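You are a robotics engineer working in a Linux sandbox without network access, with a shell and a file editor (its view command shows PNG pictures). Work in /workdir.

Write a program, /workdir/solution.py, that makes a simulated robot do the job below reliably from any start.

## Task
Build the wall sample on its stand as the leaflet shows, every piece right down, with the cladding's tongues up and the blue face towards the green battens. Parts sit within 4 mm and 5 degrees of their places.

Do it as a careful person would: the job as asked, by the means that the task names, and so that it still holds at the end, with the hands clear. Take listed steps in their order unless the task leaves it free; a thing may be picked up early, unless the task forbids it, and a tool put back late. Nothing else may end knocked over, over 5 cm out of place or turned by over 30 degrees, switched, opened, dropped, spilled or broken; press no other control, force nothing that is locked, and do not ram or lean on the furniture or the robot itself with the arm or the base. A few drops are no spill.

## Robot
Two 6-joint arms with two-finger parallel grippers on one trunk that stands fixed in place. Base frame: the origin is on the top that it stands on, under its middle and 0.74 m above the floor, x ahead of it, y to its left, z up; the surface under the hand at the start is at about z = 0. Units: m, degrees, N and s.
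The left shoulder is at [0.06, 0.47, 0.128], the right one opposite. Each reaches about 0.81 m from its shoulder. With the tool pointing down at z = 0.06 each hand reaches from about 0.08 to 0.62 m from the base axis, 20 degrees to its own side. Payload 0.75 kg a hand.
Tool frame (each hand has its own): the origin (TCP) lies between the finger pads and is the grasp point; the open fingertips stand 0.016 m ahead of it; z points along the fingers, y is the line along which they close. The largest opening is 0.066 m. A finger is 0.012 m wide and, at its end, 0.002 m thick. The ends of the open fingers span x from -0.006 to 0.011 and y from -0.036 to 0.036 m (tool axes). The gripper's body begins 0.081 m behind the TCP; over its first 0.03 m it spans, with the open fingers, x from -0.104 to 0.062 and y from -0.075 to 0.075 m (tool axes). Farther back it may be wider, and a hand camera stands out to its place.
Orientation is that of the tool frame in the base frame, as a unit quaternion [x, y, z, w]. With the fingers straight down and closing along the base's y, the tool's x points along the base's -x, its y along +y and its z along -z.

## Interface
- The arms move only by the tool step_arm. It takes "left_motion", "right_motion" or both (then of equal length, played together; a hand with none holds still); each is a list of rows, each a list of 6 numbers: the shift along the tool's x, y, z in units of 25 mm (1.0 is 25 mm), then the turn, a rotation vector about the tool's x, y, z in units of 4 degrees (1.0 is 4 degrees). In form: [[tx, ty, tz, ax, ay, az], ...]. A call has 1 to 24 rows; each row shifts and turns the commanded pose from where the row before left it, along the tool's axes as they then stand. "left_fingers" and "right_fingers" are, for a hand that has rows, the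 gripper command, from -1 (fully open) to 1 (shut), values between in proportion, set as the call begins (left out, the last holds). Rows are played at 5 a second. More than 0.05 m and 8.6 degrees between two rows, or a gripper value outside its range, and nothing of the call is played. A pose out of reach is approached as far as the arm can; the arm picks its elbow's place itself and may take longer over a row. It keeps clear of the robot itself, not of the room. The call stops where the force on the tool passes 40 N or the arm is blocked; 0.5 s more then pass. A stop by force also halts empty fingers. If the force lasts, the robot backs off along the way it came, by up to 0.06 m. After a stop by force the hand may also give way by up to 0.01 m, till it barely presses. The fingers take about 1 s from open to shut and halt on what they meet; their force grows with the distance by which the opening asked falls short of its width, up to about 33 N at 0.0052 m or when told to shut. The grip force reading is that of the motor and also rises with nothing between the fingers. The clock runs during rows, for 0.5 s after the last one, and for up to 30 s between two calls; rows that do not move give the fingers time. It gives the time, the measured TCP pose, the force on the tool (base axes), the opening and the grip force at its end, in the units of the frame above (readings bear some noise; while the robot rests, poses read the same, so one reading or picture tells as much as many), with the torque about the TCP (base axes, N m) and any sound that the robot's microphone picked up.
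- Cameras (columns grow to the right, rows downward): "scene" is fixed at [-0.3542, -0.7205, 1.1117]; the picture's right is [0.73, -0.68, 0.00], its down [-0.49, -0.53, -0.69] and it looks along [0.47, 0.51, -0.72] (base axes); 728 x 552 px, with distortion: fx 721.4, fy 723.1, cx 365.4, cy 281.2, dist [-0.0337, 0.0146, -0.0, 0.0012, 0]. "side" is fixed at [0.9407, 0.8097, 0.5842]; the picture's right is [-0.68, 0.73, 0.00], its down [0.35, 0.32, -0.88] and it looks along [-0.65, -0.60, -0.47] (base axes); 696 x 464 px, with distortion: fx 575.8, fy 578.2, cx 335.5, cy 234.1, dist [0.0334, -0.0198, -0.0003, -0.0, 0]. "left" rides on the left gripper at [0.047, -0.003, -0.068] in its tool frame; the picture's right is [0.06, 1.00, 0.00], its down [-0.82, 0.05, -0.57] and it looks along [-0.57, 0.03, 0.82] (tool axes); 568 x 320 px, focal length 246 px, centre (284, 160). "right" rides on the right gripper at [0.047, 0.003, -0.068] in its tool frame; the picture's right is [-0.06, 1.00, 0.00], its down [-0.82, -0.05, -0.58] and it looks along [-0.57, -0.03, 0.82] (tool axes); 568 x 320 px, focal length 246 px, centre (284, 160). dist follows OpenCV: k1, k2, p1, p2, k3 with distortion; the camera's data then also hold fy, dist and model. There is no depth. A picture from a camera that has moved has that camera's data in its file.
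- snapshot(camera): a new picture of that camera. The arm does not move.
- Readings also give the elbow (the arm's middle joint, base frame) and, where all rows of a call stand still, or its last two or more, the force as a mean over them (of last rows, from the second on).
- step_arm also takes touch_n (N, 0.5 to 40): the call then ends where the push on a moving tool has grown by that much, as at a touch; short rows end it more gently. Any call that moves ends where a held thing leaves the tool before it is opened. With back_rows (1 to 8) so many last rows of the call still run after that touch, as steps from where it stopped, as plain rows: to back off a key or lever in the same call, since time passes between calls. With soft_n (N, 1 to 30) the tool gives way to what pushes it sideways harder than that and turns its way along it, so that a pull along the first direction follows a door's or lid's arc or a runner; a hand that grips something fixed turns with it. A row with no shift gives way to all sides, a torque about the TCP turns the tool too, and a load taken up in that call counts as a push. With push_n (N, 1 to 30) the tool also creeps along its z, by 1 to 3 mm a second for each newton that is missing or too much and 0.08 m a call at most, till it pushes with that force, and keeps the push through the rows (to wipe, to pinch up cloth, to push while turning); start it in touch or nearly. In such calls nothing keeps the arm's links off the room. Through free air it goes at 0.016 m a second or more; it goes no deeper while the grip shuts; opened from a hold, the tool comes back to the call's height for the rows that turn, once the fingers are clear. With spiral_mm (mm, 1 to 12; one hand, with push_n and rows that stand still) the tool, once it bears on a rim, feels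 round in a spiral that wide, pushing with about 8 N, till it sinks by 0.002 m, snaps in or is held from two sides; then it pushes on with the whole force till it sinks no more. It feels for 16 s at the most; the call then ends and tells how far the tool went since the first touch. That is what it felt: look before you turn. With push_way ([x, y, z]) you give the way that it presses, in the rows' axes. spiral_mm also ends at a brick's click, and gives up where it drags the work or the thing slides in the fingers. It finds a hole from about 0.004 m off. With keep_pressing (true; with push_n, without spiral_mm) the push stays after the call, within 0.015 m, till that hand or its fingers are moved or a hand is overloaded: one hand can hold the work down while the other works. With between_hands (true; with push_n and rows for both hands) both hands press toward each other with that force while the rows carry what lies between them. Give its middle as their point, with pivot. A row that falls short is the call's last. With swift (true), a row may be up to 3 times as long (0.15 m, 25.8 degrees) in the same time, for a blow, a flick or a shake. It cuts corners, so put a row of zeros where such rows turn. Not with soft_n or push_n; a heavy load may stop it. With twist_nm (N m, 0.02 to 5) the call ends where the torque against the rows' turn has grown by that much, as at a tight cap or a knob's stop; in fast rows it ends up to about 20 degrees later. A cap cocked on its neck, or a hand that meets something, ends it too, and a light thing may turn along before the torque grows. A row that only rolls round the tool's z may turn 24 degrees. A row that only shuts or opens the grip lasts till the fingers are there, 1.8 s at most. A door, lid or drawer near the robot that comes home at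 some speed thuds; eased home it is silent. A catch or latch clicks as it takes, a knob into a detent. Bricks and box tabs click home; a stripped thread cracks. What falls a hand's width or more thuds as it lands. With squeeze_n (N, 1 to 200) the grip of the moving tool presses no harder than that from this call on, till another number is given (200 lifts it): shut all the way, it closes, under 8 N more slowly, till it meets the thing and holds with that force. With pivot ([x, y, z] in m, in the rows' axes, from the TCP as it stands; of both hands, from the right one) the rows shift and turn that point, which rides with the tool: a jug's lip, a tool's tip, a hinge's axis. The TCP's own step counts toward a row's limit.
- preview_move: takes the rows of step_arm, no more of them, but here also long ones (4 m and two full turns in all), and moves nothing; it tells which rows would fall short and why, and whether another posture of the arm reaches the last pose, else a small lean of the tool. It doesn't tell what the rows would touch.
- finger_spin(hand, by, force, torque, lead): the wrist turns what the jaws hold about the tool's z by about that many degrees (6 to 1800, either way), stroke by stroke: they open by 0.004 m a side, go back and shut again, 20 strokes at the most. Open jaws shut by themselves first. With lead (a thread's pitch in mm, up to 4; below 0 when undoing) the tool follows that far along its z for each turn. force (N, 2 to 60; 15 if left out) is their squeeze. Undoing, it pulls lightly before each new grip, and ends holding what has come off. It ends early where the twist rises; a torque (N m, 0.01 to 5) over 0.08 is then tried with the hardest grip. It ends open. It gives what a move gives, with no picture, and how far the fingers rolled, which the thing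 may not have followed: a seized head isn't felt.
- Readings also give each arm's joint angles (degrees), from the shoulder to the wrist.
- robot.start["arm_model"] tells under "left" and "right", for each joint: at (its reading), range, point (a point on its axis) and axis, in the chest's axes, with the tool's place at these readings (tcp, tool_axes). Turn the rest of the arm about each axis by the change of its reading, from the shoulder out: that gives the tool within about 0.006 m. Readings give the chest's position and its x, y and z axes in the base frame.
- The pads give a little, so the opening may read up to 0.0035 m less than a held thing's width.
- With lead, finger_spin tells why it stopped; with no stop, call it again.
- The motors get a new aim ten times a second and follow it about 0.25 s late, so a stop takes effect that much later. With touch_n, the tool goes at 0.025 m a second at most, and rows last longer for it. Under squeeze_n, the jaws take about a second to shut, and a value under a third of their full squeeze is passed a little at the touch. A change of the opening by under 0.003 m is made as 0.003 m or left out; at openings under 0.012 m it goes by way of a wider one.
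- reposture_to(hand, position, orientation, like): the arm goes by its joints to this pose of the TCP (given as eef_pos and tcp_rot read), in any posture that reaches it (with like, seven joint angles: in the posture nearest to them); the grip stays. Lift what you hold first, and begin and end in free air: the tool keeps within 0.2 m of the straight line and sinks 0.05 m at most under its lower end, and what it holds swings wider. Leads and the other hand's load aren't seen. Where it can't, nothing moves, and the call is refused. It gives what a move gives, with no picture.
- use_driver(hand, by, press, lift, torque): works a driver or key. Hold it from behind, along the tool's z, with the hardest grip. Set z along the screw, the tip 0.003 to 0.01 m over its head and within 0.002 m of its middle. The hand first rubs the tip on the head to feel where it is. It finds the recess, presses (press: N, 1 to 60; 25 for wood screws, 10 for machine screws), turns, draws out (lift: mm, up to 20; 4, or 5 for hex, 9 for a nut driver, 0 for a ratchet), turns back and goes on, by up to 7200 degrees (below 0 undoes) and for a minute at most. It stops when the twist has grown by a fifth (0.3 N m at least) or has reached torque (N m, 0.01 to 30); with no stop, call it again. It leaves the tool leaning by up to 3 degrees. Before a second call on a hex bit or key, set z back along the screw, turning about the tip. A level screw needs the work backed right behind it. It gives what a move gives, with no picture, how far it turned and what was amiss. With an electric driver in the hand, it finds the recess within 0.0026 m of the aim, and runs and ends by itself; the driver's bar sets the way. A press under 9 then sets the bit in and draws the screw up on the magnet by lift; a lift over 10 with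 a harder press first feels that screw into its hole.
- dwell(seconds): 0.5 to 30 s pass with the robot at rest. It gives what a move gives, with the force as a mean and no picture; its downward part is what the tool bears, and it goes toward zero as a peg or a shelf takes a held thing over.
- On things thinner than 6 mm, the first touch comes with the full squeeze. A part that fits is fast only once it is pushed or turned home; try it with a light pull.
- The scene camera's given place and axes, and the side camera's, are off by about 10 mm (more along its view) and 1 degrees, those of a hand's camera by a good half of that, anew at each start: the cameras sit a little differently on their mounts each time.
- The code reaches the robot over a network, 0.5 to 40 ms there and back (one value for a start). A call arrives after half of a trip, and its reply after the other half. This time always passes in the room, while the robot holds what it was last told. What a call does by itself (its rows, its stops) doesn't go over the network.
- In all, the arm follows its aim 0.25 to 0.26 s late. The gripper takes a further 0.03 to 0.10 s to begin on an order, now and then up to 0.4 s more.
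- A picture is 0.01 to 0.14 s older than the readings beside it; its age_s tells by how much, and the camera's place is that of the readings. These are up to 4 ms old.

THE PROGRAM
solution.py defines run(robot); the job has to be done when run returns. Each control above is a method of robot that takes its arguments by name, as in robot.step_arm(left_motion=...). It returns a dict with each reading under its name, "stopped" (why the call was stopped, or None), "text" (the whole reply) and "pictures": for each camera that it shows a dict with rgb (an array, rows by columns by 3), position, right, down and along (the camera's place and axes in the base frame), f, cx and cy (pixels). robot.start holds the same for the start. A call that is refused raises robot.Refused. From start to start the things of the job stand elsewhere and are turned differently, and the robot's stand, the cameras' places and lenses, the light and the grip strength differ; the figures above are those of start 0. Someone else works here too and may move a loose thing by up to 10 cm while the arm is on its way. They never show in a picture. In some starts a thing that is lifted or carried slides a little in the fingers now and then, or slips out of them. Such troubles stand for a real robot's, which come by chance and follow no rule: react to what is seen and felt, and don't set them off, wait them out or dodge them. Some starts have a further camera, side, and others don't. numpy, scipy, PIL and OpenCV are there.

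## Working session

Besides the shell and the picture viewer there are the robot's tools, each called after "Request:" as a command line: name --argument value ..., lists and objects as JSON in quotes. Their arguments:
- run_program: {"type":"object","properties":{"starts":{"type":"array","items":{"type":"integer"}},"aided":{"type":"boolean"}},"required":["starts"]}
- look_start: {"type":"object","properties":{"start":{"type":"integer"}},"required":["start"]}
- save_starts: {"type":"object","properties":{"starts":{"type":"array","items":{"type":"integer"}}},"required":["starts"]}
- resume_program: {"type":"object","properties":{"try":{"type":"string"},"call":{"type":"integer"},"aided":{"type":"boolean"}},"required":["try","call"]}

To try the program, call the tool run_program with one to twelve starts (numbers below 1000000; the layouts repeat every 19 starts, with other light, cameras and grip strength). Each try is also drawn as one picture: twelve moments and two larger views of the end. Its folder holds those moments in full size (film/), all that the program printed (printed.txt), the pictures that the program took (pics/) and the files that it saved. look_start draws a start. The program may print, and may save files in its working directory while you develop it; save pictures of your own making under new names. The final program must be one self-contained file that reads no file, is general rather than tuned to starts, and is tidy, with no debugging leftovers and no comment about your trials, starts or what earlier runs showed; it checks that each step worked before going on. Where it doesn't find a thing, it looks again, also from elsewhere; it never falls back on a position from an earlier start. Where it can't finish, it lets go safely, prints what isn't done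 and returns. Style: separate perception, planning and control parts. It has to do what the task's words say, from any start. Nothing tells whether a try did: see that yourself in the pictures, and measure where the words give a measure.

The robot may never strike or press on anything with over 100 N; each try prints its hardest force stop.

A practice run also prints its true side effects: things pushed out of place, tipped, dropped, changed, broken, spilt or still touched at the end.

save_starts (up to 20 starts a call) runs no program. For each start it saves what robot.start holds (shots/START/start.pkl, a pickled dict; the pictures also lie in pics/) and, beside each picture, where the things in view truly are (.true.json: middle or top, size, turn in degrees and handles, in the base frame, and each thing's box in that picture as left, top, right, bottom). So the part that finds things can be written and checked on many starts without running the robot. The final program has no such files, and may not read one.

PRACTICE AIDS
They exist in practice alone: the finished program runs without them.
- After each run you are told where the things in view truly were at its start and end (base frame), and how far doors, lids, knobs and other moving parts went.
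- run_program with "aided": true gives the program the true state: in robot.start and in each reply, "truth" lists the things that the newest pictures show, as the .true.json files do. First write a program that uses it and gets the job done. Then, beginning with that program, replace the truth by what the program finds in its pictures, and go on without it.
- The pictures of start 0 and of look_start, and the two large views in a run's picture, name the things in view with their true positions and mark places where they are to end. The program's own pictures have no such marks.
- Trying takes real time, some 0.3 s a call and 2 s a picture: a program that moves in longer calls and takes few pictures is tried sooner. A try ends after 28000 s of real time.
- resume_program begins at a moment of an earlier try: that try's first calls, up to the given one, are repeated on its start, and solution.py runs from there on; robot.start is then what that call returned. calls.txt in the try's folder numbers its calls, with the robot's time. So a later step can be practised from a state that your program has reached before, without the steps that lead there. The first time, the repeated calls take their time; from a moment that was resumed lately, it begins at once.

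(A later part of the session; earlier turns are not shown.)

```bash
cd /workdir && cat src/45_scene.py src/30_belief.py
```

```text
# ---- The scene -----------------------------------------------------------------------

LOOSE_PARTS = [INSULATION, PLATE] + [STUD] * 2 + [BATTEN] * 2 + [CLADDING] * 3
FLAT, LEANING, ASKEW = spread([4, 4, 0.3], [0.15, 0.15, 4]), spread([4, 4, 0.8], [2, 2, 4]), spread(4, 4)
NUDGE, CREEP = spread([7, 7, 1], [1, 1, 5]), spread([0.4, 0.4, 0], [0, 0, 0.15])
GRIPPED, SLIP, WOBBLE = spread([2, 0.7, 2], [0.7, 2, 0.7]), spread([6, 0.5, 6], [0.5, 7, 0.5]), spread([0.4, 0.2, 0.4], [0.15, 0.4, 0.15])
GOOD_FIT, SURE_FIT = 0.4, 0.58


class Scene:
    """What is known of the arms and the things, kept up to date from the hand cameras."""

    def __init__(self, start):
        self.belief, self.rng = Belief(), np.random.default_rng(0)
        self.arms = {hand: ArmModel(start, hand, self.belief) for hand in HANDS}
        self.bodies, self.lost = [], []
        self.missing = [STAND, LEAFLET, RACK, *SHEETS, *LOOSE_PARTS]
        self.table = None

    def other(self, arm):
        return self.arms["left" if arm.hand == "right" else "right"]

    def all_of(self, kind):
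        return [body for body in self.bodies if body.kind is kind]

    def on(self, carrier):
        return [body for body in self.bodies if body.carrier is carrier]

    def on_stand(self, body):
        """The body's pose in the stand's axes."""
        return inverse(self.all_of(STAND)[0].pose()) @ body.pose()

    def things(self, *left_out):
        return Boxes.join([MAST] + [body.boxes() for body in self.bodies if body not in left_out and body.carrier not in self.lost])

    def obstacles(self, arm):
        other = self.other(arm)
        return Boxes.join([self.things(*self.on(arm)), other.boxes(), other.foot()])

    def carried(self, arm):
        """The hand and what it holds, in the tool's axes."""
        return Boxes.join([hand_boxes(arm.opening)] + [body.kind.boxes.at(body.on_carrier()) for body in self.on(arm)])

    def lose(self, body):
        body.put(body.pose(), FLAT)
        self.bodies.remove(body)
        self.lost.append(body)
        self.missing.append(body.kind)

    # Tracking

    def track(self, view, body, extra=None):
        """Fits a body in one view, within what is known of it and an extra spread."""
        slope = relative_jacobian(view, body)
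        cov = slope @ self.belief.cov @ slope.T
        if extra is not None:
            axes = adjoint(inverse(body.rest))
            cov = cov + axes * extra ** 2 @ axes.T
        return fit_pose([view], body.kind, body.pose(), cov, self.things(body), self.rng)

    def observe(self, view, bodies, may_move=False):
        """Refines the poses of these bodies; gives the quality of the fit for each one that should be in sight."""
        view.arm.moved_to(view.q)
        view.refresh()
        qualities = {}
        for body in bodies:
            fit = self.track(view, body)
            if fit.count < 15:
                continue
            if may_move:
                doubt = SLIP if isinstance(body.carrier, ArmModel) else NUDGE
                moved = self.track(view, body, doubt)
                if moved.quality > GOOD_FIT and moved.quality > fit.quality + 0.04 + 3 / fit.count:
                    body.loosen(2 * doubt)
                    fit = moved
            if fit.quality > GOOD_FIT:
                absorb(self.belief, view, body, fit)
            qualities[body] = fit.quality
        return qualities

    def check(self, view, bodies):
        """Follows these bodies, and counts those as missing that are plainly not where they were."""
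        for body, quality in self.observe(view, bodies, may_move=True).items():
            count, _, bare = colour_match([view], body.kind, body.pose(), self.things(body))
            if quality < GOOD_FIT and count >= 10 and bare > 0.4:
                self.lose(body)

    def check_table(self, view):
        self.check(view, self.on(None))

    def likeliest(self, views, kind, pose, margin, *left_out):
        """This pose, or a lookalike of it that fits better by the margin."""
        merit = self.fit(views, kind, pose, spread(1, 1), *left_out)[0]
        for _ in range(3 if kind in LOOSE_PARTS else 0):
            rival = max((self.fit(views, kind, other, spread(5, 4), *left_out) for other in kind.lookalikes(pose)), key=lambda fit: fit[0])
            if rival[0] < merit + margin:
                break
            merit, pose = rival
        return pose

    def reconsider(self, view, body):
        """Tells from close by whether a loose body lies as was thought, and corrects it if not."""
        pose = self.likeliest([view], body.kind, body.pose(), 0.1, body)
        if not np.allclose(pose, body.pose()):
            body.put(pose, LEANING)

    def find_held(self, views, body):
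        """Allows for a held body having slid down or swung in the fingers by more than tracking can follow."""
        tool, things = body.carrier.pose(), self.things(body)

        def fit(holder):
            return self.fit(views, body.kind, holder @ body.on_carrier(), SLIP + WOBBLE, body, pivot=tool, enough=35)

        merit, _ = fit(tool)
        if merit > SURE_FIT:
            return
        room, rivals = min(body.boxes().gap(things), 0) - 0.004, []
        for slid in backed_off(tool, [0, -0.014, -0.028]):
            for swing in np.array([0, -13, 13, -26, 26]) * DEG:
                rival, pose = fit(slid @ turn(Y, swing))
                if body.kind.boxes.at(pose).gap(things) > room:
                    rivals.append((rival - 0.1 * abs(swing), pose))
        rival, pose = max(rivals, key=lambda fit: fit[0], default=(0, None))
        if rival > max(merit + 0.07, 0.28):
            body.put(pose, GRIPPED, body.carrier, tool)

    def find_released(self, views, body, pose):
        """Finds a body that was let go at this pose or somewhere above it; gives the merit of the fit."""
        for view in views:
            self.observe(view, [body.carrier], may_move=True)
        heights = np.arange(0, max(body.pose()[2, 3] - pose[2, 3], 0) + 0.004, 0.008)
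        fits = [self.fit(views, body.kind, raised(height) @ pose, spread([1, 1.5, 3], 1.2), body) for height in heights]
        merit, found = max([*fits, self.fit(views, body.kind, body.pose(), spread([1, 3, 3], 3), body)], key=lambda fit: fit[0])
        body.put(found, spread(1, 0.7), body.carrier)
        for view in views:
            self.observe(view, [body])
        return merit

    # Finding

    def calibrate(self, views):
        """Finds the stand while the arms are still uncalibrated, and calibrates them on it."""
        for arm in self.arms.values():
            arm.table_shade = table_shade([view for view in views if view.arm is arm])
        volume = Volume(views)
        trials = []
        for _, pose in sorted(volume.candidates(STAND, UPRIGHT, volume.table_top(), self.rng), key=lambda c: -c[0])[:8]:
            stand = Body(STAND, self.belief, pose, FLAT * [3, 3, 1, 1, 1, 1.5])
            known = self.belief.mean.copy(), self.belief.cov.copy()
            order = sorted(views, key=lambda view: -view.share_seen(STAND, pose, MAST))
            quality = sum(q for view in order[:4] for q in self.observe(view, [stand]).values() if q > GOOD_FIT)
            trials.append((quality, stand.pose()))
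            self.belief.mean, self.belief.cov = known
            self.belief.drop(stand.slot)
        quality, pose = max(trials, key=lambda trial: trial[0], default=(0, None))
        if quality > 3 * GOOD_FIT:
            stand = self.add(STAND, pose, FLAT)
            for view in sorted(views, key=lambda view: -view.share_seen(STAND, pose, MAST)):
                self.observe(view, [stand])

    def search(self, views):
        """Looks for the missing things in these views, the large ones first, and refines those found."""
        for view in views:
            view.refresh()
        volume, before = Volume(views), list(self.bodies)
        if self.table is None:
            self.table = volume.table_top()
        for group in ([STAND, LEAFLET, RACK], SHEETS, LOOSE_PARTS):
            for thorough in (False, True):
                for body in self.bodies:
                    volume.take(body.boxes())
                found = [(*self.fit(self.best_views(views, kind, pose), kind, pose, sigma), handicap, kind)
                         for kind in dict.fromkeys(group) if kind in self.missing
                         for pose, sigma, handicap in self.proposals(kind, volume, thorough)]
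                for merit, pose, _, kind in sorted(found, key=lambda match: match[2] - match[0]):
                    needed = 0.15 if not kind.grips else 0.3 if thorough else 0.42
                    clear = kind.boxes.at(pose).gap(self.things(*self.all_of(RACK))) > -0.006
                    if kind in self.missing and merit > needed and clear:
                        self.add(kind, *self.settled(kind, pose, views))
        for view in views:
            self.observe(view, [body for body in self.bodies if body not in before])

    def proposals(self, kind, volume, thorough):
        """(pose, spread, handicap) for the likely places of a thing; a thorough search has it propped up as well."""
        peaks = [peak for rest in kind.rests for peak in volume.candidates(kind, rest, self.table, self.rng)]
        if kind is LEAFLET:
            peaks = [(score, pose) for score, pose in peaks if pose[:2, 1] @ pose[:2, 3] > 0]
        peaks.sort(key=lambda peak: -peak[0])
        yaw = np.clip(0.6 / norm(kind.boxes.halves[0]), 2.5, 9)
        for score, pose in peaks[:12 * self.missing.count(kind)]:
            handicap = 0 if kind.grips else peaks[0][0] - score
            if score > peaks[0][0] - 0.35:
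                yield pose, spread([5, 5, 2], [2, 2, yaw]) if kind.grips else spread([7, 7, 1], [0.3, 0.3, yaw]), handicap
                if thorough and kind.grips:
                    yield from ((propped, spread(7, [5, 5, 8]), 0.02) for propped in kind.propped(pose))
        stances = (UPRIGHT, HALF_TURN, turn(Y, 0.13), turn(Y, -0.13))
        places = [slot @ stance for slot in RACK_SLOTS for stance in stances] if kind in SHEETS else RACK_POCKETS if kind is BATTEN else []
        for rack in self.all_of(RACK):
            yield from ((rack.pose() @ place, spread([2, 2, 0.5], 1), 0) for place in places)

    def best_views(self, views, kind, pose):
        things = self.things()
        return sorted(views, key=lambda view: -view.share_seen(kind, pose, things))[:6]

    def fit(self, views, kind, pose, sigma, *left_out, pivot=None, enough=60):
        """The pose near this one that fits the edges best, with its merit by colours and by enough edge samples."""
        axes, things = adjoint(inverse(pose) @ (kind.footing(pose) if pivot is None else pivot)), self.things(*left_out)
        fit = fit_pose(views, kind, pose, axes * sigma ** 2 @ axes.T, things, self.rng)
        _, alike, bare = colour_match(views, kind, fit.pose, things)
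        return fit.quality * np.sqrt(alike) * min(1.2 - 2.5 * bare, 1) * min(fit.count / enough, 1), fit.pose

    def settled(self, kind, pose, views):
        """The pose and its spread: flat on the table, unless the views show it leaning or lying on something."""
        views, things = self.best_views(views, kind, pose), self.things()
        pose = self.likeliest(views, kind, pose, 0.02)
        merit, flat = self.fit(views, kind, kind.levelled(pose)[0], FLAT)
        choices = [(merit + 0.04 * (kind.boxes.at(flat).gap(things) > -0.004), kind.levelled(flat)[0], FLAT)]
        if kind.grips:
            bottom = kind.boxes.at(pose).bottom()
            for ground, sigma in ((0, LEANING), (RACK_FLOOR, LEANING), (max(bottom, RACK_FLOOR), ASKEW)):
                merit, found = self.fit(views, kind, raised(ground - bottom) @ pose, sigma)
                if kind.boxes.at(found).bottom() > -0.004:
                    choices.append((merit - 0.03 * (sigma is ASKEW), found, sigma))
        return max(choices, key=lambda choice: choice[0])[1:]

    def add(self, kind, pose, sigma):
        body = next((body for body in self.lost if body.kind is kind), None) or Body(kind, self.belief, pose, sigma)
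        body.put(pose, sigma)
        self.lost = [other for other in self.lost if other is not body]
        self.missing.remove(kind)
        self.bodies.append(body)
        return body


# ======================================================================================
# Perception
# ======================================================================================

class Belief:
    """One Gaussian over everything that is uncertain: arm errors and the poses of things."""

    def __init__(self):
        self.mean, self.cov = np.zeros(0), np.zeros((0, 0))

    def add(self, sigma):
        slot = len(self.mean) + np.arange(len(sigma))
        self.mean, self.cov = np.pad(self.mean, (0, len(sigma))), np.pad(self.cov, (0, len(sigma)))
        self.fade(slot, sigma)
        return slot

    def drop(self, slot):
        """Takes back the numbers that were added last."""
        self.mean, self.cov = self.mean[:slot[0]], self.cov[:slot[0], :slot[0]]

    def fade(self, slot, sigma, keep=0.0):
        """Keeps a share of what is known of these numbers and adds new uncertainty."""
        self.mean[slot] *= keep
        self.cov[slot] *= keep
        self.cov[:, slot] *= keep
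        self.cov[slot, slot] += np.square(sigma)


class ArmModel:
    """Where an arm and its camera truly are, given the joint angles that its motors read."""

    OFFSET = np.array([1.5, 1.2, 1.2, 2.5, 2.5, 2.5]) * DEG
    DRIFT = np.array([0.07, 0.07, 0.1, 0.12, 0.12, 0.1]) * DEG
    LOAD_FLEX = np.array([0, 0.1, 0.2, 0.2, 0.2, 0.1]) * DEG
    BASE = np.array([1.5, 1.5, 1.0]) * MM
    MOUNT = spread(5, 0.7)

    def __init__(self, start, hand, belief):
        self.hand, self.belief = hand, belief
        self.shoulder = np.add(start["arm_model"][hand]["point"][1], start["chest position"])
        self.range = np.sort(mirrored(hand, JOINT_RANGE.T), 0)
        self.nominal_mount = inverse(read_pose(start, hand)) @ camera_pose(start["pictures"][hand])
        self.offset, self.drift, self.base, self.mount = map(belief.add, (self.OFFSET, self.DRIFT, self.BASE, self.MOUNT))
        self.read(start)
        self.seen_at, self.table_shade = self.q, None
        self.troubles = []  # postures in which a step went wrong

    def read(self, reply):
        self.q = joint_angles(self.shoulder, read_pose(reply, self.hand))
        self.opening = reply[f"{self.hand}_gripper_width"]

    def errors(self):
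        mean = self.belief.mean
        return self.shoulder + mean[self.base], mean[self.offset] + mean[self.drift]

    def frames(self, q=None):
        shoulder, offset = self.errors()
        return link_frames(shoulder, (self.q if q is None else q) + offset)

    def pose(self, q=None):
        return self.frames(q)[-1]

    def camera_mount(self):
        return self.nominal_mount @ pose_of(self.belief.mean[self.mount])

    def solve(self, tool):
        """The joint readings at which the tool truly has this pose."""
        shoulder, offset = self.errors()
        return joint_angles(shoulder, tool) - offset

    def slack(self, q):
        """How far the nearest joint is from the end of its range; near full stretch, 4 mm of reach count as a degree."""
        reach_left = wrist_reach(JOINT_RANGE[2, 0]) - wrist_reach(q[..., 2])
        return np.minimum.reduce([(q - self.range[0]).min(-1), (self.range[1] - q).min(-1), MOST_FOLD - q @ FOLD, reach_left / 0.004 * DEG])

    def links(self, q=None):
        frames = self.frames(q)
        return Boxes.join([UPPER_ARM.at(frames[1]), LOWER_ARM.at(frames[3])])

    def foot(self):
        return ARM_FOOT.at(shift(self.shoulder))

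    def boxes(self, q=None):
        return Boxes.join([self.links(q), hand_boxes(self.opening).at(self.pose(q))])

    def jacobian(self, q=None):
        """The twist of the tool for a change of each uncertain number."""
        result = np.zeros((6, len(self.belief.mean)))
        axes = [adjoint(frame)[:, 3 + axis] for frame, axis in zip(self.frames(q), (Z, Y, Y, Z, Y, Z))]
        result[:, self.offset] = result[:, self.drift] = np.transpose(axes)
        result[:3, self.base] = np.eye(3)
        return result

    def moved_to(self, q):
        """The part of the error that depends on posture fades as the posture changes."""
        keep = np.exp(-norm(q - self.seen_at) / 0.6)
        self.belief.fade(self.drift, self.DRIFT * np.sqrt(1 - keep ** 2), keep)
        self.seen_at = q

    def load_changed(self):
        self.belief.fade(self.drift, self.LOAD_FLEX, 0.5)


class Body:
    """A thing whose pose is tracked, on the table or relative to a carrier (a hand or the stand)."""

    def __init__(self, kind, belief, pose, sigma):
        self.kind, self.belief = kind, belief
        self.slot = belief.add(sigma)
        self.put(pose, sigma)

    def put(self, pose, sigma, carrier=None, pivot=None):
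        """Starts afresh from this pose; sigma holds in the axes of pivot (the thing's footing if left out)."""
        pivot = self.kind.footing(pose) if pivot is None else pivot
        self.carrier = carrier
        self.pivot = pivot if carrier is None else inverse(carrier.pose()) @ pivot
        self.rest = inverse(pivot) @ pose
        self.belief.fade(self.slot, sigma)

    def frame(self):
        local = self.pivot @ pose_of(self.belief.mean[self.slot])
        return local if self.carrier is None else self.carrier.pose() @ local

    def pose(self):
        return self.frame() @ self.rest

    def on_carrier(self):
        return inverse(self.carrier.pose()) @ self.pose()

    def boxes(self):
        return self.kind.solid.at(self.pose())

    def underside(self):
        """The four lower corners, in the carrier's axes."""
        return transform(self.on_carrier(), self.kind.boxes.corners()[0, ::2])

    def jacobian(self):
        result = np.zeros((6, len(self.belief.mean))) if self.carrier is None else self.carrier.jacobian()
        result[:, self.slot] = adjoint(self.frame())
        return result

    def loosen(self, sigma):
        self.belief.fade(self.slot, sigma, 1.0)
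```

```bash
cd /workdir && cat src/10_geometry.py src/20_things.py; cat tmp/ed.py tmp/tr.sh tmp/sum.py
```

```text
"""Builds the wall sample on its stand, using both arms and their hand cameras.

The file has five parts:
  models      poses, boxes, the shapes of the things and the arms' kinematics
  perception  finds the things by colour, then tracks their edges and calibrates the arms on them
  planning    grasps, regrasps on the table, viewpoints and collision-free routes
  control     moves the soft joints to where they are wanted
  job         the leaflet's steps, each one checked before the next
Lengths are in metres and angles in radians; tables of dimensions are in millimetres and degrees.
"""
from contextlib import suppress
from copy import copy
from dataclasses import dataclass, replace
from functools import cache

import cv2
import numpy as np
from scipy.ndimage import maximum_filter
from scipy.spatial.transform import Rotation

MM = 1e-3
DEG = np.pi / 180
X, Y, Z = 0, 1, 2


# ======================================================================================
# Models
# ======================================================================================

def shift(offset):
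    """Poses that only translate; like turn(), it takes whole arrays."""
    offset = np.asarray(offset, float)
    pose = np.tile(np.eye(4), offset.shape[:-1] + (1, 1))
    pose[..., :3, 3] = offset
    return pose


def turn(axis, angle):
    angle = np.asarray(angle, float)
    i, j = (axis + 1) % 3, (axis + 2) % 3
    pose = np.tile(np.eye(4), angle.shape + (1, 1))
    pose[..., i, i] = pose[..., j, j] = np.cos(angle)
    pose[..., j, i] = np.sin(angle)
    pose[..., i, j] = -np.sin(angle)
    return pose


def raised(height):
    return shift(np.multiply.outer(height, [0, 0, 1]))


def inverse(pose):
    result = np.zeros_like(pose)
    result[..., :3, :3] = pose[..., :3, :3].swapaxes(-1, -2)
    result[..., :3, 3:] = -result[..., :3, :3] @ pose[..., :3, 3:]
    result[..., 3, 3] = 1
    return result


def transform(pose, points):
    return points @ pose[..., :3, :3].swapaxes(-1, -2) + pose[..., None, :3, 3]


def pose_of(vector):
    """The pose of six numbers: a translation, then a rotation vector."""
    pose = shift(vector[:3])
    pose[:3, :3] = cv2.Rodrigues(np.array(vector[3:], float))[0]
    return pose


def vector_of(pose):
    return np.r_[pose[:3, 3], Rotation.from_matrix(pose[:3, :3]).as_rotvec()]


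def steps(start, goal, stride):
    """Poses that lead straight to the goal, no farther apart than the stride (a turn counts at 0.12 m from the origin)."""
    motion = vector_of(inverse(start) @ goal)
    count = int(max(norm(motion[:3]), 0.12 * norm(motion[3:])) / stride) + 1
    return start @ np.array([pose_of(motion * (step + 1) / count) for step in range(count)])


def adjoint(pose):
    """Turns a small motion in the axes of pose into a twist about the base origin."""
    rotation = pose[:3, :3]
    return np.block([[rotation, np.cross(pose[:3, 3], rotation.T).T], [np.zeros((3, 3)), rotation]])


def norm(vectors):
    return np.linalg.norm(vectors, axis=-1)


def spread(mm, degrees):
    """Standard deviations of a pose, along and about its three axes."""
    return np.r_[np.broadcast_to(mm, 3) * MM, np.broadcast_to(degrees, 3) * DEG]




@dataclass
class Boxes:
    """Oriented boxes: poses (..., n, 4, 4) of their middles and half sizes (n, 3)."""
    poses: np.ndarray
    halves: np.ndarray

    @staticmethod
    def of(*limits):
        """From rows of (x0, x1, y0, y1, z0, z1) in millimetres."""
        limits = np.reshape(limits, (-1, 3, 2)) * MM
        return Boxes(shift(limits.mean(2)), np.abs(limits[..., 1] - limits[..., 0]) / 2)

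    @staticmethod
    def join(groups):
        return Boxes(np.concatenate([g.poses for g in groups], -3), np.concatenate([g.halves for g in groups]))

    def __getitem__(self, which):
        return Boxes(self.poses[..., which, :, :], self.halves[which])

    def at(self, pose):
        return Boxes(pose[..., None, :, :] @ self.poses, self.halves)

    def grown(self, margin):
        return Boxes(self.poses, self.halves + margin)

    def corners(self):
        return transform(self.poses, CORNERS * self.halves[:, None])

    def bottom(self):
        depth = (np.abs(self.poses[..., 2, :3]) * self.halves).sum(-1)
        return (self.poses[..., 2, 3] - depth).min(-1)

    def top(self):
        return self.corners()[..., 2].max((-1, -2))

    def edges(self):
        pairs = [(a, b) for a in range(8) for b in range(a) if bin(a ^ b).count("1") == 1]
        return self.corners()[:, pairs].reshape(-1, 2, 3)

    def local(self, points):
        """Coordinates (3, boxes, points) of points in the axes of each box."""
        to_local = inverse(self.poses).swapaxes(0, 1)[:3]
        return to_local[..., :3] @ points.T + to_local[..., 3:]

    def distance(self, points):
        """Signed distance of each point from the nearest box, taken along that box's axes."""
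        return (np.abs(self.local(points)) - self.halves.T[..., None]).max(0).min(0)

    def hide(self, eye, points):
        """Which points the boxes hide from the eye."""
        start = self.local(points)
        ray = self.local(eye[None]) - start + 1e-12
        middle, reach = -start / ray, self.halves.T[..., None] / np.abs(ray)
        enter, leave = (middle - reach).max(0), (middle + reach).min(0)
        return ((leave > np.maximum(enter, 0)) & (enter < 1)).any(0)

    def gap(self, others, enough=0.06):
        """Least separation from the other boxes (negative in overlap), for each leading index."""
        mine = self.poses.reshape(-1, len(self.halves), 4, 4)
        outside = np.maximum(np.abs(others.local(mine[..., :3, 3].reshape(-1, 3))) - others.halves.T[..., None], 0)
        rough = np.square(outside).sum(0).reshape(len(others.halves), len(mine), len(self.halves))
        other, case, box = np.nonzero(rough < (norm(self.halves) + enough) ** 2)
        gaps = separation(inverse(others.poses)[other] @ mine[case, box], others.halves[other], self.halves[box])
        least = np.full(len(mine), enough)
        np.minimum.at(least, case, gaps)
        return least.reshape(self.poses.shape[:-3])


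def separation(poses, half_a, half_b):
    """Separating-axis distance between boxes at the origin and boxes at poses."""
    rotation, offset = poses[:, :3, :3], poses[:, :3, 3]
    size = np.abs(rotation)
    face_a = np.abs(offset) - half_a - (size * half_b[:, None]).sum(2)
    face_b = np.abs((rotation * offset[..., None]).sum(1)) - half_b - (size * half_a[..., None]).sum(1)
    i, j = [1, 2, 0], [2, 0, 1]
    across = (np.abs(offset[:, j, None] * rotation[:, i] - offset[:, i, None] * rotation[:, j])
              - half_a[:, i, None] * size[:, j] - half_a[:, j, None] * size[:, i]
              - half_b[:, None, i] * size[:, :, j] - half_b[:, None, j] * size[:, :, i])
    across = (across - 1e-6) / np.sqrt(np.maximum(1 - size ** 2, 1e-12))
    return np.maximum(np.maximum(face_a, face_b).max(1), across.max((1, 2)))


# ---- The arms ------------------------------------------------------------------------

HANDS = ("left", "right")
ELBOW = np.array([0.06, 0, 0.3])
FOREARM, WRIST_TO_TCP = 0.3, 0.2
FULL_OPENING = 0.066
JOINT_RANGE = np.array([[-62, 76], [-85, 68], [22, 156], [-150, 150], [15, 121], [-166, 166]]) * DEG
FOLD, MOST_FOLD = np.array([0, 0, 1, 0, 0.19, 0]), 160.5 * DEG  # elbow and wrist together bring the hand to the shoulder

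ARM_FOOT = Boxes.of((-100, 100, -100, 100, -128, -104), (-210, -60, -60, 60, -128, -70), (-70, 70, -70, 70, -104, 35))
UPPER_ARM = Boxes.of((-28, 28, -45, 45, 40, 270), (-28, 90, -45, 45, 270, 330))
LOWER_ARM = Boxes.of((-32, 32, -38, 38, -25, 262))
PALM = Boxes.of((-25, 25, -75, 75, -100, -72), (25, 62, -11, 11, -92, -69), (-110, -25, -27, 27, -138, -88),
                (-35, 35, -35, 35, -230, -100))
FINGER = ((-7, 10, 4.5, 6, 16), (-10, 11, 7.5, -2, 6), (-14, 14, 11, -10, -2), (-18, 18, 15, -21, -10),
          (-22, 22, 19, -32, -21), (-25, 25, 22, -50, -32), (-29, 29, 26, -72, -50))
MAST = Boxes.of((-55, 48, -48, 48, 0, 90), (-120, 25, -30, 30, 90, 330), (-260, -25, -90, 90, 330, 900))


def finger_boxes(opening):
    half = opening / 2 / MM
    return Boxes.of(*[(x0, x1, side * half, side * (half + thick), z0, z1)
                      for x0, x1, thick, z0, z1 in FINGER for side in (-1, 1)])


def hand_boxes(opening):
    return Boxes.join([finger_boxes(opening), PALM])


def link_frames(shoulder, q):
    """Frames after each joint, the last one moved on to the TCP, for joint angles (..., 6)."""
    waist = shift(shoulder) @ turn(Z, q[..., 0])
    upper = waist @ turn(Y, q[..., 1])
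    elbow = upper @ shift(ELBOW) @ turn(Y, q[..., 2])
    lower = elbow @ turn(Z, q[..., 3])
    wrist = lower @ raised(FOREARM) @ turn(Y, q[..., 4])
    return waist, upper, elbow, lower, wrist, wrist @ turn(Z, q[..., 5]) @ raised(WRIST_TO_TCP)


def wrist_reach(elbow):
    """The wrist's distance from the shoulder at this elbow angle."""
    return np.hypot(ELBOW[X] + FOREARM * np.sin(elbow), ELBOW[Z] + FOREARM * np.cos(elbow))


def joint_angles(shoulder, tool):
    """Inverse kinematics, elbow up; a pose out of reach gives an elbow outside JOINT_RANGE."""
    wrist = tool[..., :3, 3] - WRIST_TO_TCP * tool[..., :3, 2] - shoulder
    upper, crook = norm(ELBOW), np.arctan2(ELBOW[0], ELBOW[2])
    bend = np.arccos(np.clip((norm(wrist) ** 2 - upper ** 2 - FOREARM ** 2) / (2 * upper * FOREARM), -1, 1))
    lean = (np.arctan2(norm(wrist[..., :2]), wrist[..., 2])
            - np.arctan2(FOREARM * np.sin(bend), upper + FOREARM * np.cos(bend)))
    waist = np.arctan2(wrist[..., 1], wrist[..., 0])
    rest = turn(Y, -lean - bend) @ turn(Z, -waist) @ tool
    return np.stack([waist, lean - crook, bend + crook, np.arctan2(rest[..., 1, 2], rest[..., 0, 2]),
                     np.arccos(np.clip(rest[..., 2, 2], -1, 1)), np.arctan2(rest[..., 2, 1], -rest[..., 2, 0])], -1)


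def backed_off(tools, distances):
    """Tool poses (..., distances, 4, 4) moved as nearly upward as the plane of the pads allows."""
    closing = tools[..., :3, 1]
    up = [0, 0, 1] - closing * closing[..., 2:]
    return shift((up / np.maximum(norm(up)[..., None], 0.1))[..., None, :] * np.c_[distances]) @ tools[..., None, :, :]


def mirrored(hand, q):
    """The posture of this hand that mirrors a posture of the right one."""
    return q * [-1, 1, 1, -1, 1, -1] if hand == "left" else q


def read_pose(reply, hand):
    pose = shift(reply[f"{hand}_eef_pos"])
    pose[:3, :3] = Rotation.from_quat(reply[f"{hand}_tcp_rot"]).as_matrix()
    return pose


def camera_pose(picture):
    pose = shift(picture["position"])
    pose[:3, :3] = Rotation.from_matrix(np.c_[picture["right"], picture["down"], picture["along"]]).as_matrix()
    return pose


# ---- The things ----------------------------------------------------------------------
# Each kind is drawn upright, with the origin in the middle of its underside.

TABLE, DARK, WHITE, PINE, CEDAR, WOOL, GREEN, BROWN, BLUE = range(9)

HALF_TURN = turn(Z, np.pi)
UPRIGHT = np.eye(4)
ON_FACE = [turn(Y, np.pi / 2), turn(Y, -np.pi / 2)]
ON_SIDE = [turn(X, np.pi / 2), turn(X, -np.pi / 2)]
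UPSIDE_DOWN = turn(X, np.pi)


def outline(x0, x1, y0, y1, z):
    ring = np.array([(x0, y0, z), (x1, y0, z), (x1, y1, z), (x0, y1, z)]) * MM
    return np.stack([ring, np.roll(ring, 1, 0)], 1)


def prism(half_profile, half_length):
    """The edges of a bar along y, from one half of its (x, z) profile."""
    profile = np.r_[half_profile, np.multiply(half_profile, [-1, 1])[::-1]]
    near, far = (np.insert(profile, Y, y, 1) * MM for y in (-half_length, half_length))
    return np.concatenate([np.stack(pair, 1) for pair in ((near, far), (near, np.roll(near, 1, 0)), (far, np.roll(far, 1, 0)))])


def bevelled(x, y, z0, z1, bevel, *plain):
    """The edges of a block that is chamfered round both ends and of further plain ones, and boxes that lie inside them."""
    rings = [outline(inset - x / 2, x / 2 - inset, inset - y / 2, y / 2 - inset, height)
             for inset, height in ((bevel, z0), (0, z0 + bevel), (0, z1 - bevel), (bevel, z1))]
    posts = [np.stack([lower[:, 0], upper[:, 0]], 1) for lower, upper in zip(rings, rings[1:])]
    core = [block(x - 2 * inset, y - 2 * inset, z0 + bevel - inset, z1 - bevel + inset) for inset in (0, bevel / 2, bevel)]
    return dict(marks=[*rings, *posts, *[Boxes.of(box).edges() for box in plain]], core=Boxes.of(*core, *plain))


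class Kind:
    """The shape of a thing, with what the cameras and the fingers can use of it.

    colours  one for each box
    marks    outlines of slots and holes
    rests    the ways it can lie on the table
    grips    (closing axis, width, points between the pads)
    twins    the turns about its middle that leave it as it was
    bulk     further boxes that take up room but have no edges to go by
    core     for a chamfered thing, boxes that lie inside it; its marks are then all of its edges
    """

    def __init__(self, name, boxes, colours, marks=(), rests=(UPRIGHT,), grips=(), twins=(UPRIGHT, HALF_TURN), bulk=(), core=None):
        self.name, self.boxes, self.colours, self.grips = name, boxes, np.array(colours), grips
        self.solid = Boxes.join([boxes, Boxes.of(*bulk)])
        self.height, self.volume = boxes.top(), 8 * boxes.halves.prod(1).sum()
        self.middle = boxes.poses[0, :3, 3] * [0, 0, 1]
        self.twins = [shift(self.middle) @ twin @ shift(-self.middle) for twin in twins]
        self.rests = [self.laid(rest) for rest in rests]
        self.core = core or boxes
        edges = np.concatenate(marks if core else [boxes.edges(), *marks])
        self.edges = edges[np.unique(np.c_[edges.sum(1), np.abs(edges[:, 0] - edges[:, 1])].round(5),
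                                     axis=0, return_index=True)[1]]
        spots = np.array([np.roll([side, a, b], axis) for axis in (X, Y, Z) for side in (-1, 1)
                          for a in (-0.6, 0, 0.6) for b in (-0.6, 0, 0.6)])
        self.skin = transform(boxes.poses, spots * (boxes.halves[:, None] + 0.5 * MM)).reshape(-1, 3)
        self.skin_colours = np.repeat(colours, len(spots))

    def laid(self, rotation):
        """The pose with this rotation that rests on z = 0 with its middle over the origin."""
        pose = rotation @ shift(-self.middle)
        return raised(-self.solid.at(pose).bottom()) @ pose

    def same(self, a, b):
        return any(np.allclose(a @ twin, b, atol=1e-4) for twin in self.twins)

    def centre(self, pose):
        return transform(pose, self.middle[None])[..., 0, :]

    def footing(self, pose):
        """A level frame under the thing's middle, at the height of its lowest corner."""
        return shift([*self.centre(pose)[:2], self.boxes.at(pose).bottom()])

    def lookalikes(self, pose):
        """Poses that could be taken for this one: rolled over, turned end for end or slid along its length."""
        length = self.boxes.halves[0].argmax()
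        ups = np.array([(rest @ twin)[2, :3] for rest in self.rests for twin in self.twins])
        moves = [turn(length, np.pi / 2), turn(length, -np.pi / 2), turn(length, np.pi), turn(np.abs(pose[2, :3]).argmax(), np.pi),
                 shift(np.eye(3)[length] * 0.015), shift(np.eye(3)[length] * -0.015)]
        found = [pose]
        for other in pose @ shift(self.middle) @ moves @ shift(-self.middle):
            other = raised(self.boxes.at(pose).bottom() - self.boxes.at(other).bottom()) @ other
            if (ups @ other[2, :3]).max() > 0.7 and not any(self.same(other, earlier) for earlier in found):
                found.append(other)
        return found[1:]

    def propped(self, pose):
        """Poses of a lying thing with one end or both on something low."""
        across = np.cross([0, 0, 1], pose[:3, self.boxes.halves[0].argmax()])
        for angle, lift in ((12, 0), (-12, 0), (25, 0), (-25, 0), (0, 30)) if norm(across) > 0.9 else ((0, 20),):
            tipped = shift(self.centre(pose)) @ pose_of(np.r_[0, 0, 0, across * angle * DEG]) @ shift(-self.centre(pose)) @ pose
            yield raised(lift * MM - self.boxes.at(tipped).bottom()) @ tipped

    def levelled(self, pose):
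        """The nearest pose in which the thing lies flat on the table, and the angle by which it differs."""
        up = pose[2, :3]
        axis = np.sign(up) * (np.arange(3) == np.abs(up).argmax())
        angle = np.arccos(min(axis @ up, 1))
        rotation = shift(-pose[:3, 3]) @ pose @ pose_of(np.r_[0, 0, 0, np.cross(axis, up) / np.sinc(angle / np.pi)])
        return shift(self.centre(pose) * [1, 1, 0]) @ self.laid(rotation), angle


def block(x, y, z0, z1):
    return -x / 2, x / 2, -y / 2, y / 2, z0, z1


def sheet_grips(thickness, height):
    return [(X, thickness, [(0, y, height - depth) for y in (0, -18, 18) for depth in (22, 14, 7)])]


ALL_TWINS = (UPRIGHT, HALF_TURN, UPSIDE_DOWN, HALF_TURN @ UPSIDE_DOWN)
SHEET_RESTS = (UPRIGHT, ON_SIDE[0], ON_FACE[0])

PLASTER = Kind("plasterboard", Boxes.of(block(12.5, 152, 0, 120)), [WHITE], rests=SHEET_RESTS,
               grips=sheet_grips(12.5, 120), twins=ALL_TWINS)
STRAND = Kind("strand board", Boxes.of(block(15, 152, 0, 157)), [PINE], rests=SHEET_RESTS,
              grips=sheet_grips(15, 157), twins=ALL_TWINS)
FIBRE = Kind("fibre board", Boxes.of((-11, 0, -76, 76, 0, 172), (0, 11, -76, 76, 0, 172)), [BROWN, BLUE],
             rests=(UPRIGHT, ON_SIDE[0], *ON_FACE), grips=sheet_grips(22, 172), twins=(UPRIGHT, UPSIDE_DOWN))
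CLADDING = Kind("cladding board", Boxes.of(block(19, 152, 0, 40), block(6, 152, 40, 46)), [CEDAR, CEDAR],
                marks=[prism([(3.5, 6.5), (3.5, 0), (8.3, 0), (9.5, 1.2), (9.5, 38.3), (7.5, 40.3), (3, 40.3), (3, 45), (1.8, 46)], 76)],
                core=Boxes.of(block(19, 152, 1.2, 38.3), block(15, 152, 0, 40.3), block(6, 152, 40, 45), block(3.6, 152, 45, 46)),
                rests=(UPRIGHT, ON_FACE[0], ON_SIDE[0]),
                grips=[(X, 19, [(0, y, z) for y in (0, -20, 20, -32, 32, -48, 48) for z in (24, 33)]),
                       (Z, 46, [(x, y, 23) for x in (-10, 10, -14, 14) for y in (0, -40, 40)])])
BATTEN = Kind("batten", Boxes.of(block(25, 38, 0, 158)), [GREEN], rests=(UPRIGHT, ON_FACE[0], ON_SIDE[0]),
              grips=[(Y, 38, [(x, 0, z) for z in (140, 148, 154, 110) for x in (0, -6, 6)]),
                     (X, 25, [(0, y, z) for z in (140, 148, 154, 110) for y in (0, -9, 9)])],
              twins=ALL_TWINS, **bevelled(25, 38, 0, 158, 1.2))
INSULATION = Kind("insulation block", Boxes.of(block(58, 60.5, 0, 119.5)), [WOOL], rests=(UPRIGHT, ON_FACE[0], ON_SIDE[0]),
                  grips=[(axis, width, [(0, 0, z) for z in (108, 85)]) for axis, width in ((X, 58), (Y, 60.5))],
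                  twins=ALL_TWINS, **bevelled(58, 60.5, 0, 119.5, 3))
STUD = Kind("stud", Boxes.of(block(58, 45, 0, 120), block(30, 16, 120, 146)), [PINE, PINE],
            rests=(UPRIGHT, ON_FACE[0], ON_SIDE[0]),
            grips=[(Y, 16, [(0, 0, 139), (0, 0, 142)]), (X, 30, [(0, 0, 139), (0, 0, 142)]),
                   (Y, 45, [(0, 0, 105), (0, 0, 80)]), (X, 58, [(0, 0, 105), (0, 0, 80)])],
            **bevelled(30, 16, 110, 148, 3, block(58, 45, 0, 120)))
PLATE = Kind("top plate", Boxes.of(block(58, 152, 0, 30)), [PINE],
             marks=[outline(-16, 16, 44.5 * s, 62 * s, z) for s in (-1, 1) for z in (0, 30)],
             rests=(UPRIGHT, ON_FACE[0], ON_SIDE[0]),
             grips=[(X, 58, [(0, y, z) for z in (21, 28) for y in (0, -20, 20, -45, 45)]), (Z, 30, [(0, y, 15) for y in (0, -30, 30)])],
             twins=ALL_TWINS)

STAND = Kind("stand",
             Boxes.of(block(230, 200, 0, 33.7), (-53, 5, -76, 76, 33.7, 64),
                      *[(-39, -9, 45.5 * s, 61.5 * s, 64, 80) for s in (-1, 1)],
                      *[(61.4, 87.1, 66.3 * s, 79.5 * s, 33.7, 158) for s in (-1, 1)]),
             [PINE] * 6,
             marks=[outline(x0, x1, -76.6, 76.6, 33.7) for x0, x1 in ((-90.3, -76), (-72.3, -56.5), (8.5, 31.5))]
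             + [outline(34.8, 60.5, 25.1 * s, 64.2 * s, 33.7) for s in (-1, 1)], twins=(UPRIGHT,))
RACK = Kind("rack", Boxes.of(block(250, 190, 0, 24)), [DARK])
RACK_FLOOR = 6 * MM
RACK_SLOTS = [side @ shift([x * MM, 0, RACK_FLOOR]) for side in (UPRIGHT, HALF_TURN) for x in (95, 35, -25)]
RACK_POCKETS = [shift([x * MM, y * MM, RACK_FLOOR]) @ turn(Z, yaw) for x in (-90, 90) for y in (-45, 45) for yaw in (0, np.pi / 2)]
LEAFLET = Kind("leaflet", Boxes.of((-210, 210, 0, 4, 2, 299)).at(shift([0, -0.094, 0]) @ turn(X, -27 * DEG)), [WHITE],
               twins=(UPRIGHT,), bulk=[(-208, 208, z / 2 - 86, 97 - z / 6, z - 30, z) for z in range(30, 241, 30)])
SHEETS = (FIBRE, STRAND, PLASTER)


def sub(f,a,b,n=1):
    s=open(f).read();assert s.count(a)>=1,(f,a);open(f,'w').write(s.replace(a,b) if n==0 else s.replace(a,b,n))
def between(f,a,b,new):
    s=open(f).read();i=s.index(a);j=s.index(b,i) if b else len(s);open(f,'w').write(s[:i]+new+s[j:])
G,T,B,E,F,S,P,R,V,C,K,J=['/workdir/src/'+x+'.py' for x in ('10_geometry','20_things','30_belief','35_edges','40_search','45_scene','50_plan','55_route','57_view','60_control','65_skills','70_job')]
#!/bin/bash
# tr.sh run from to
awk -v a=$2 -v b=$3 '$1>=a && $1<=b' /workdir/runs/$1/trace.txt | sed -E 's/^ *([0-9]+) +[0-9]+ +/\1 /; s/follow -> //; s/ +/ /g; s/\[ /[/g' | cut -c1-${4:-130}
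import sys,re,glob
for f in sorted(glob.glob(f'runs/{sys.argv[1]}*/trace.txt')):
    out=[]
    for l in open(f):
        w=l.split()
        if len(w)<3 or not w[0].isdigit(): continue
        t=' '.join(w[2:])
        if w[2]=='next_move': out.append('| '+(w[4][:5] if len(w)>5 else 'NONE')+('>' if 'spot' in l else ''))
        elif w[2]=='advance' and 'JAM' in l: out.append(f"JAM{w[0]}"+re.search(r'at (\[.*?\])',t).group(1).replace(' ',',').replace('[,','['))
        elif w[2]=='descend' and 'JAM' in l: out.append(f'dJAM{w[0]}')
        elif w[2]=='push_down': out.append(f'PUSH{w[0]}')
        elif w[2]=='HELD': out.append(f'h{w[0]}')
        elif w[2]=='seat' and w[-1]=='False': out.append(f'UNSEATED{w[0]}')
        elif w[2]=='lose': out.append(f'lose{w[0]}:{w[3][:5]}')
        elif w[2]=='PRINT': out.append(f'<{w[0]} {t.split(": ")[-1][:38] if "left the tool" not in t else "OUT"}>')
    print(f.split('/')[1],' '.join(out))
```

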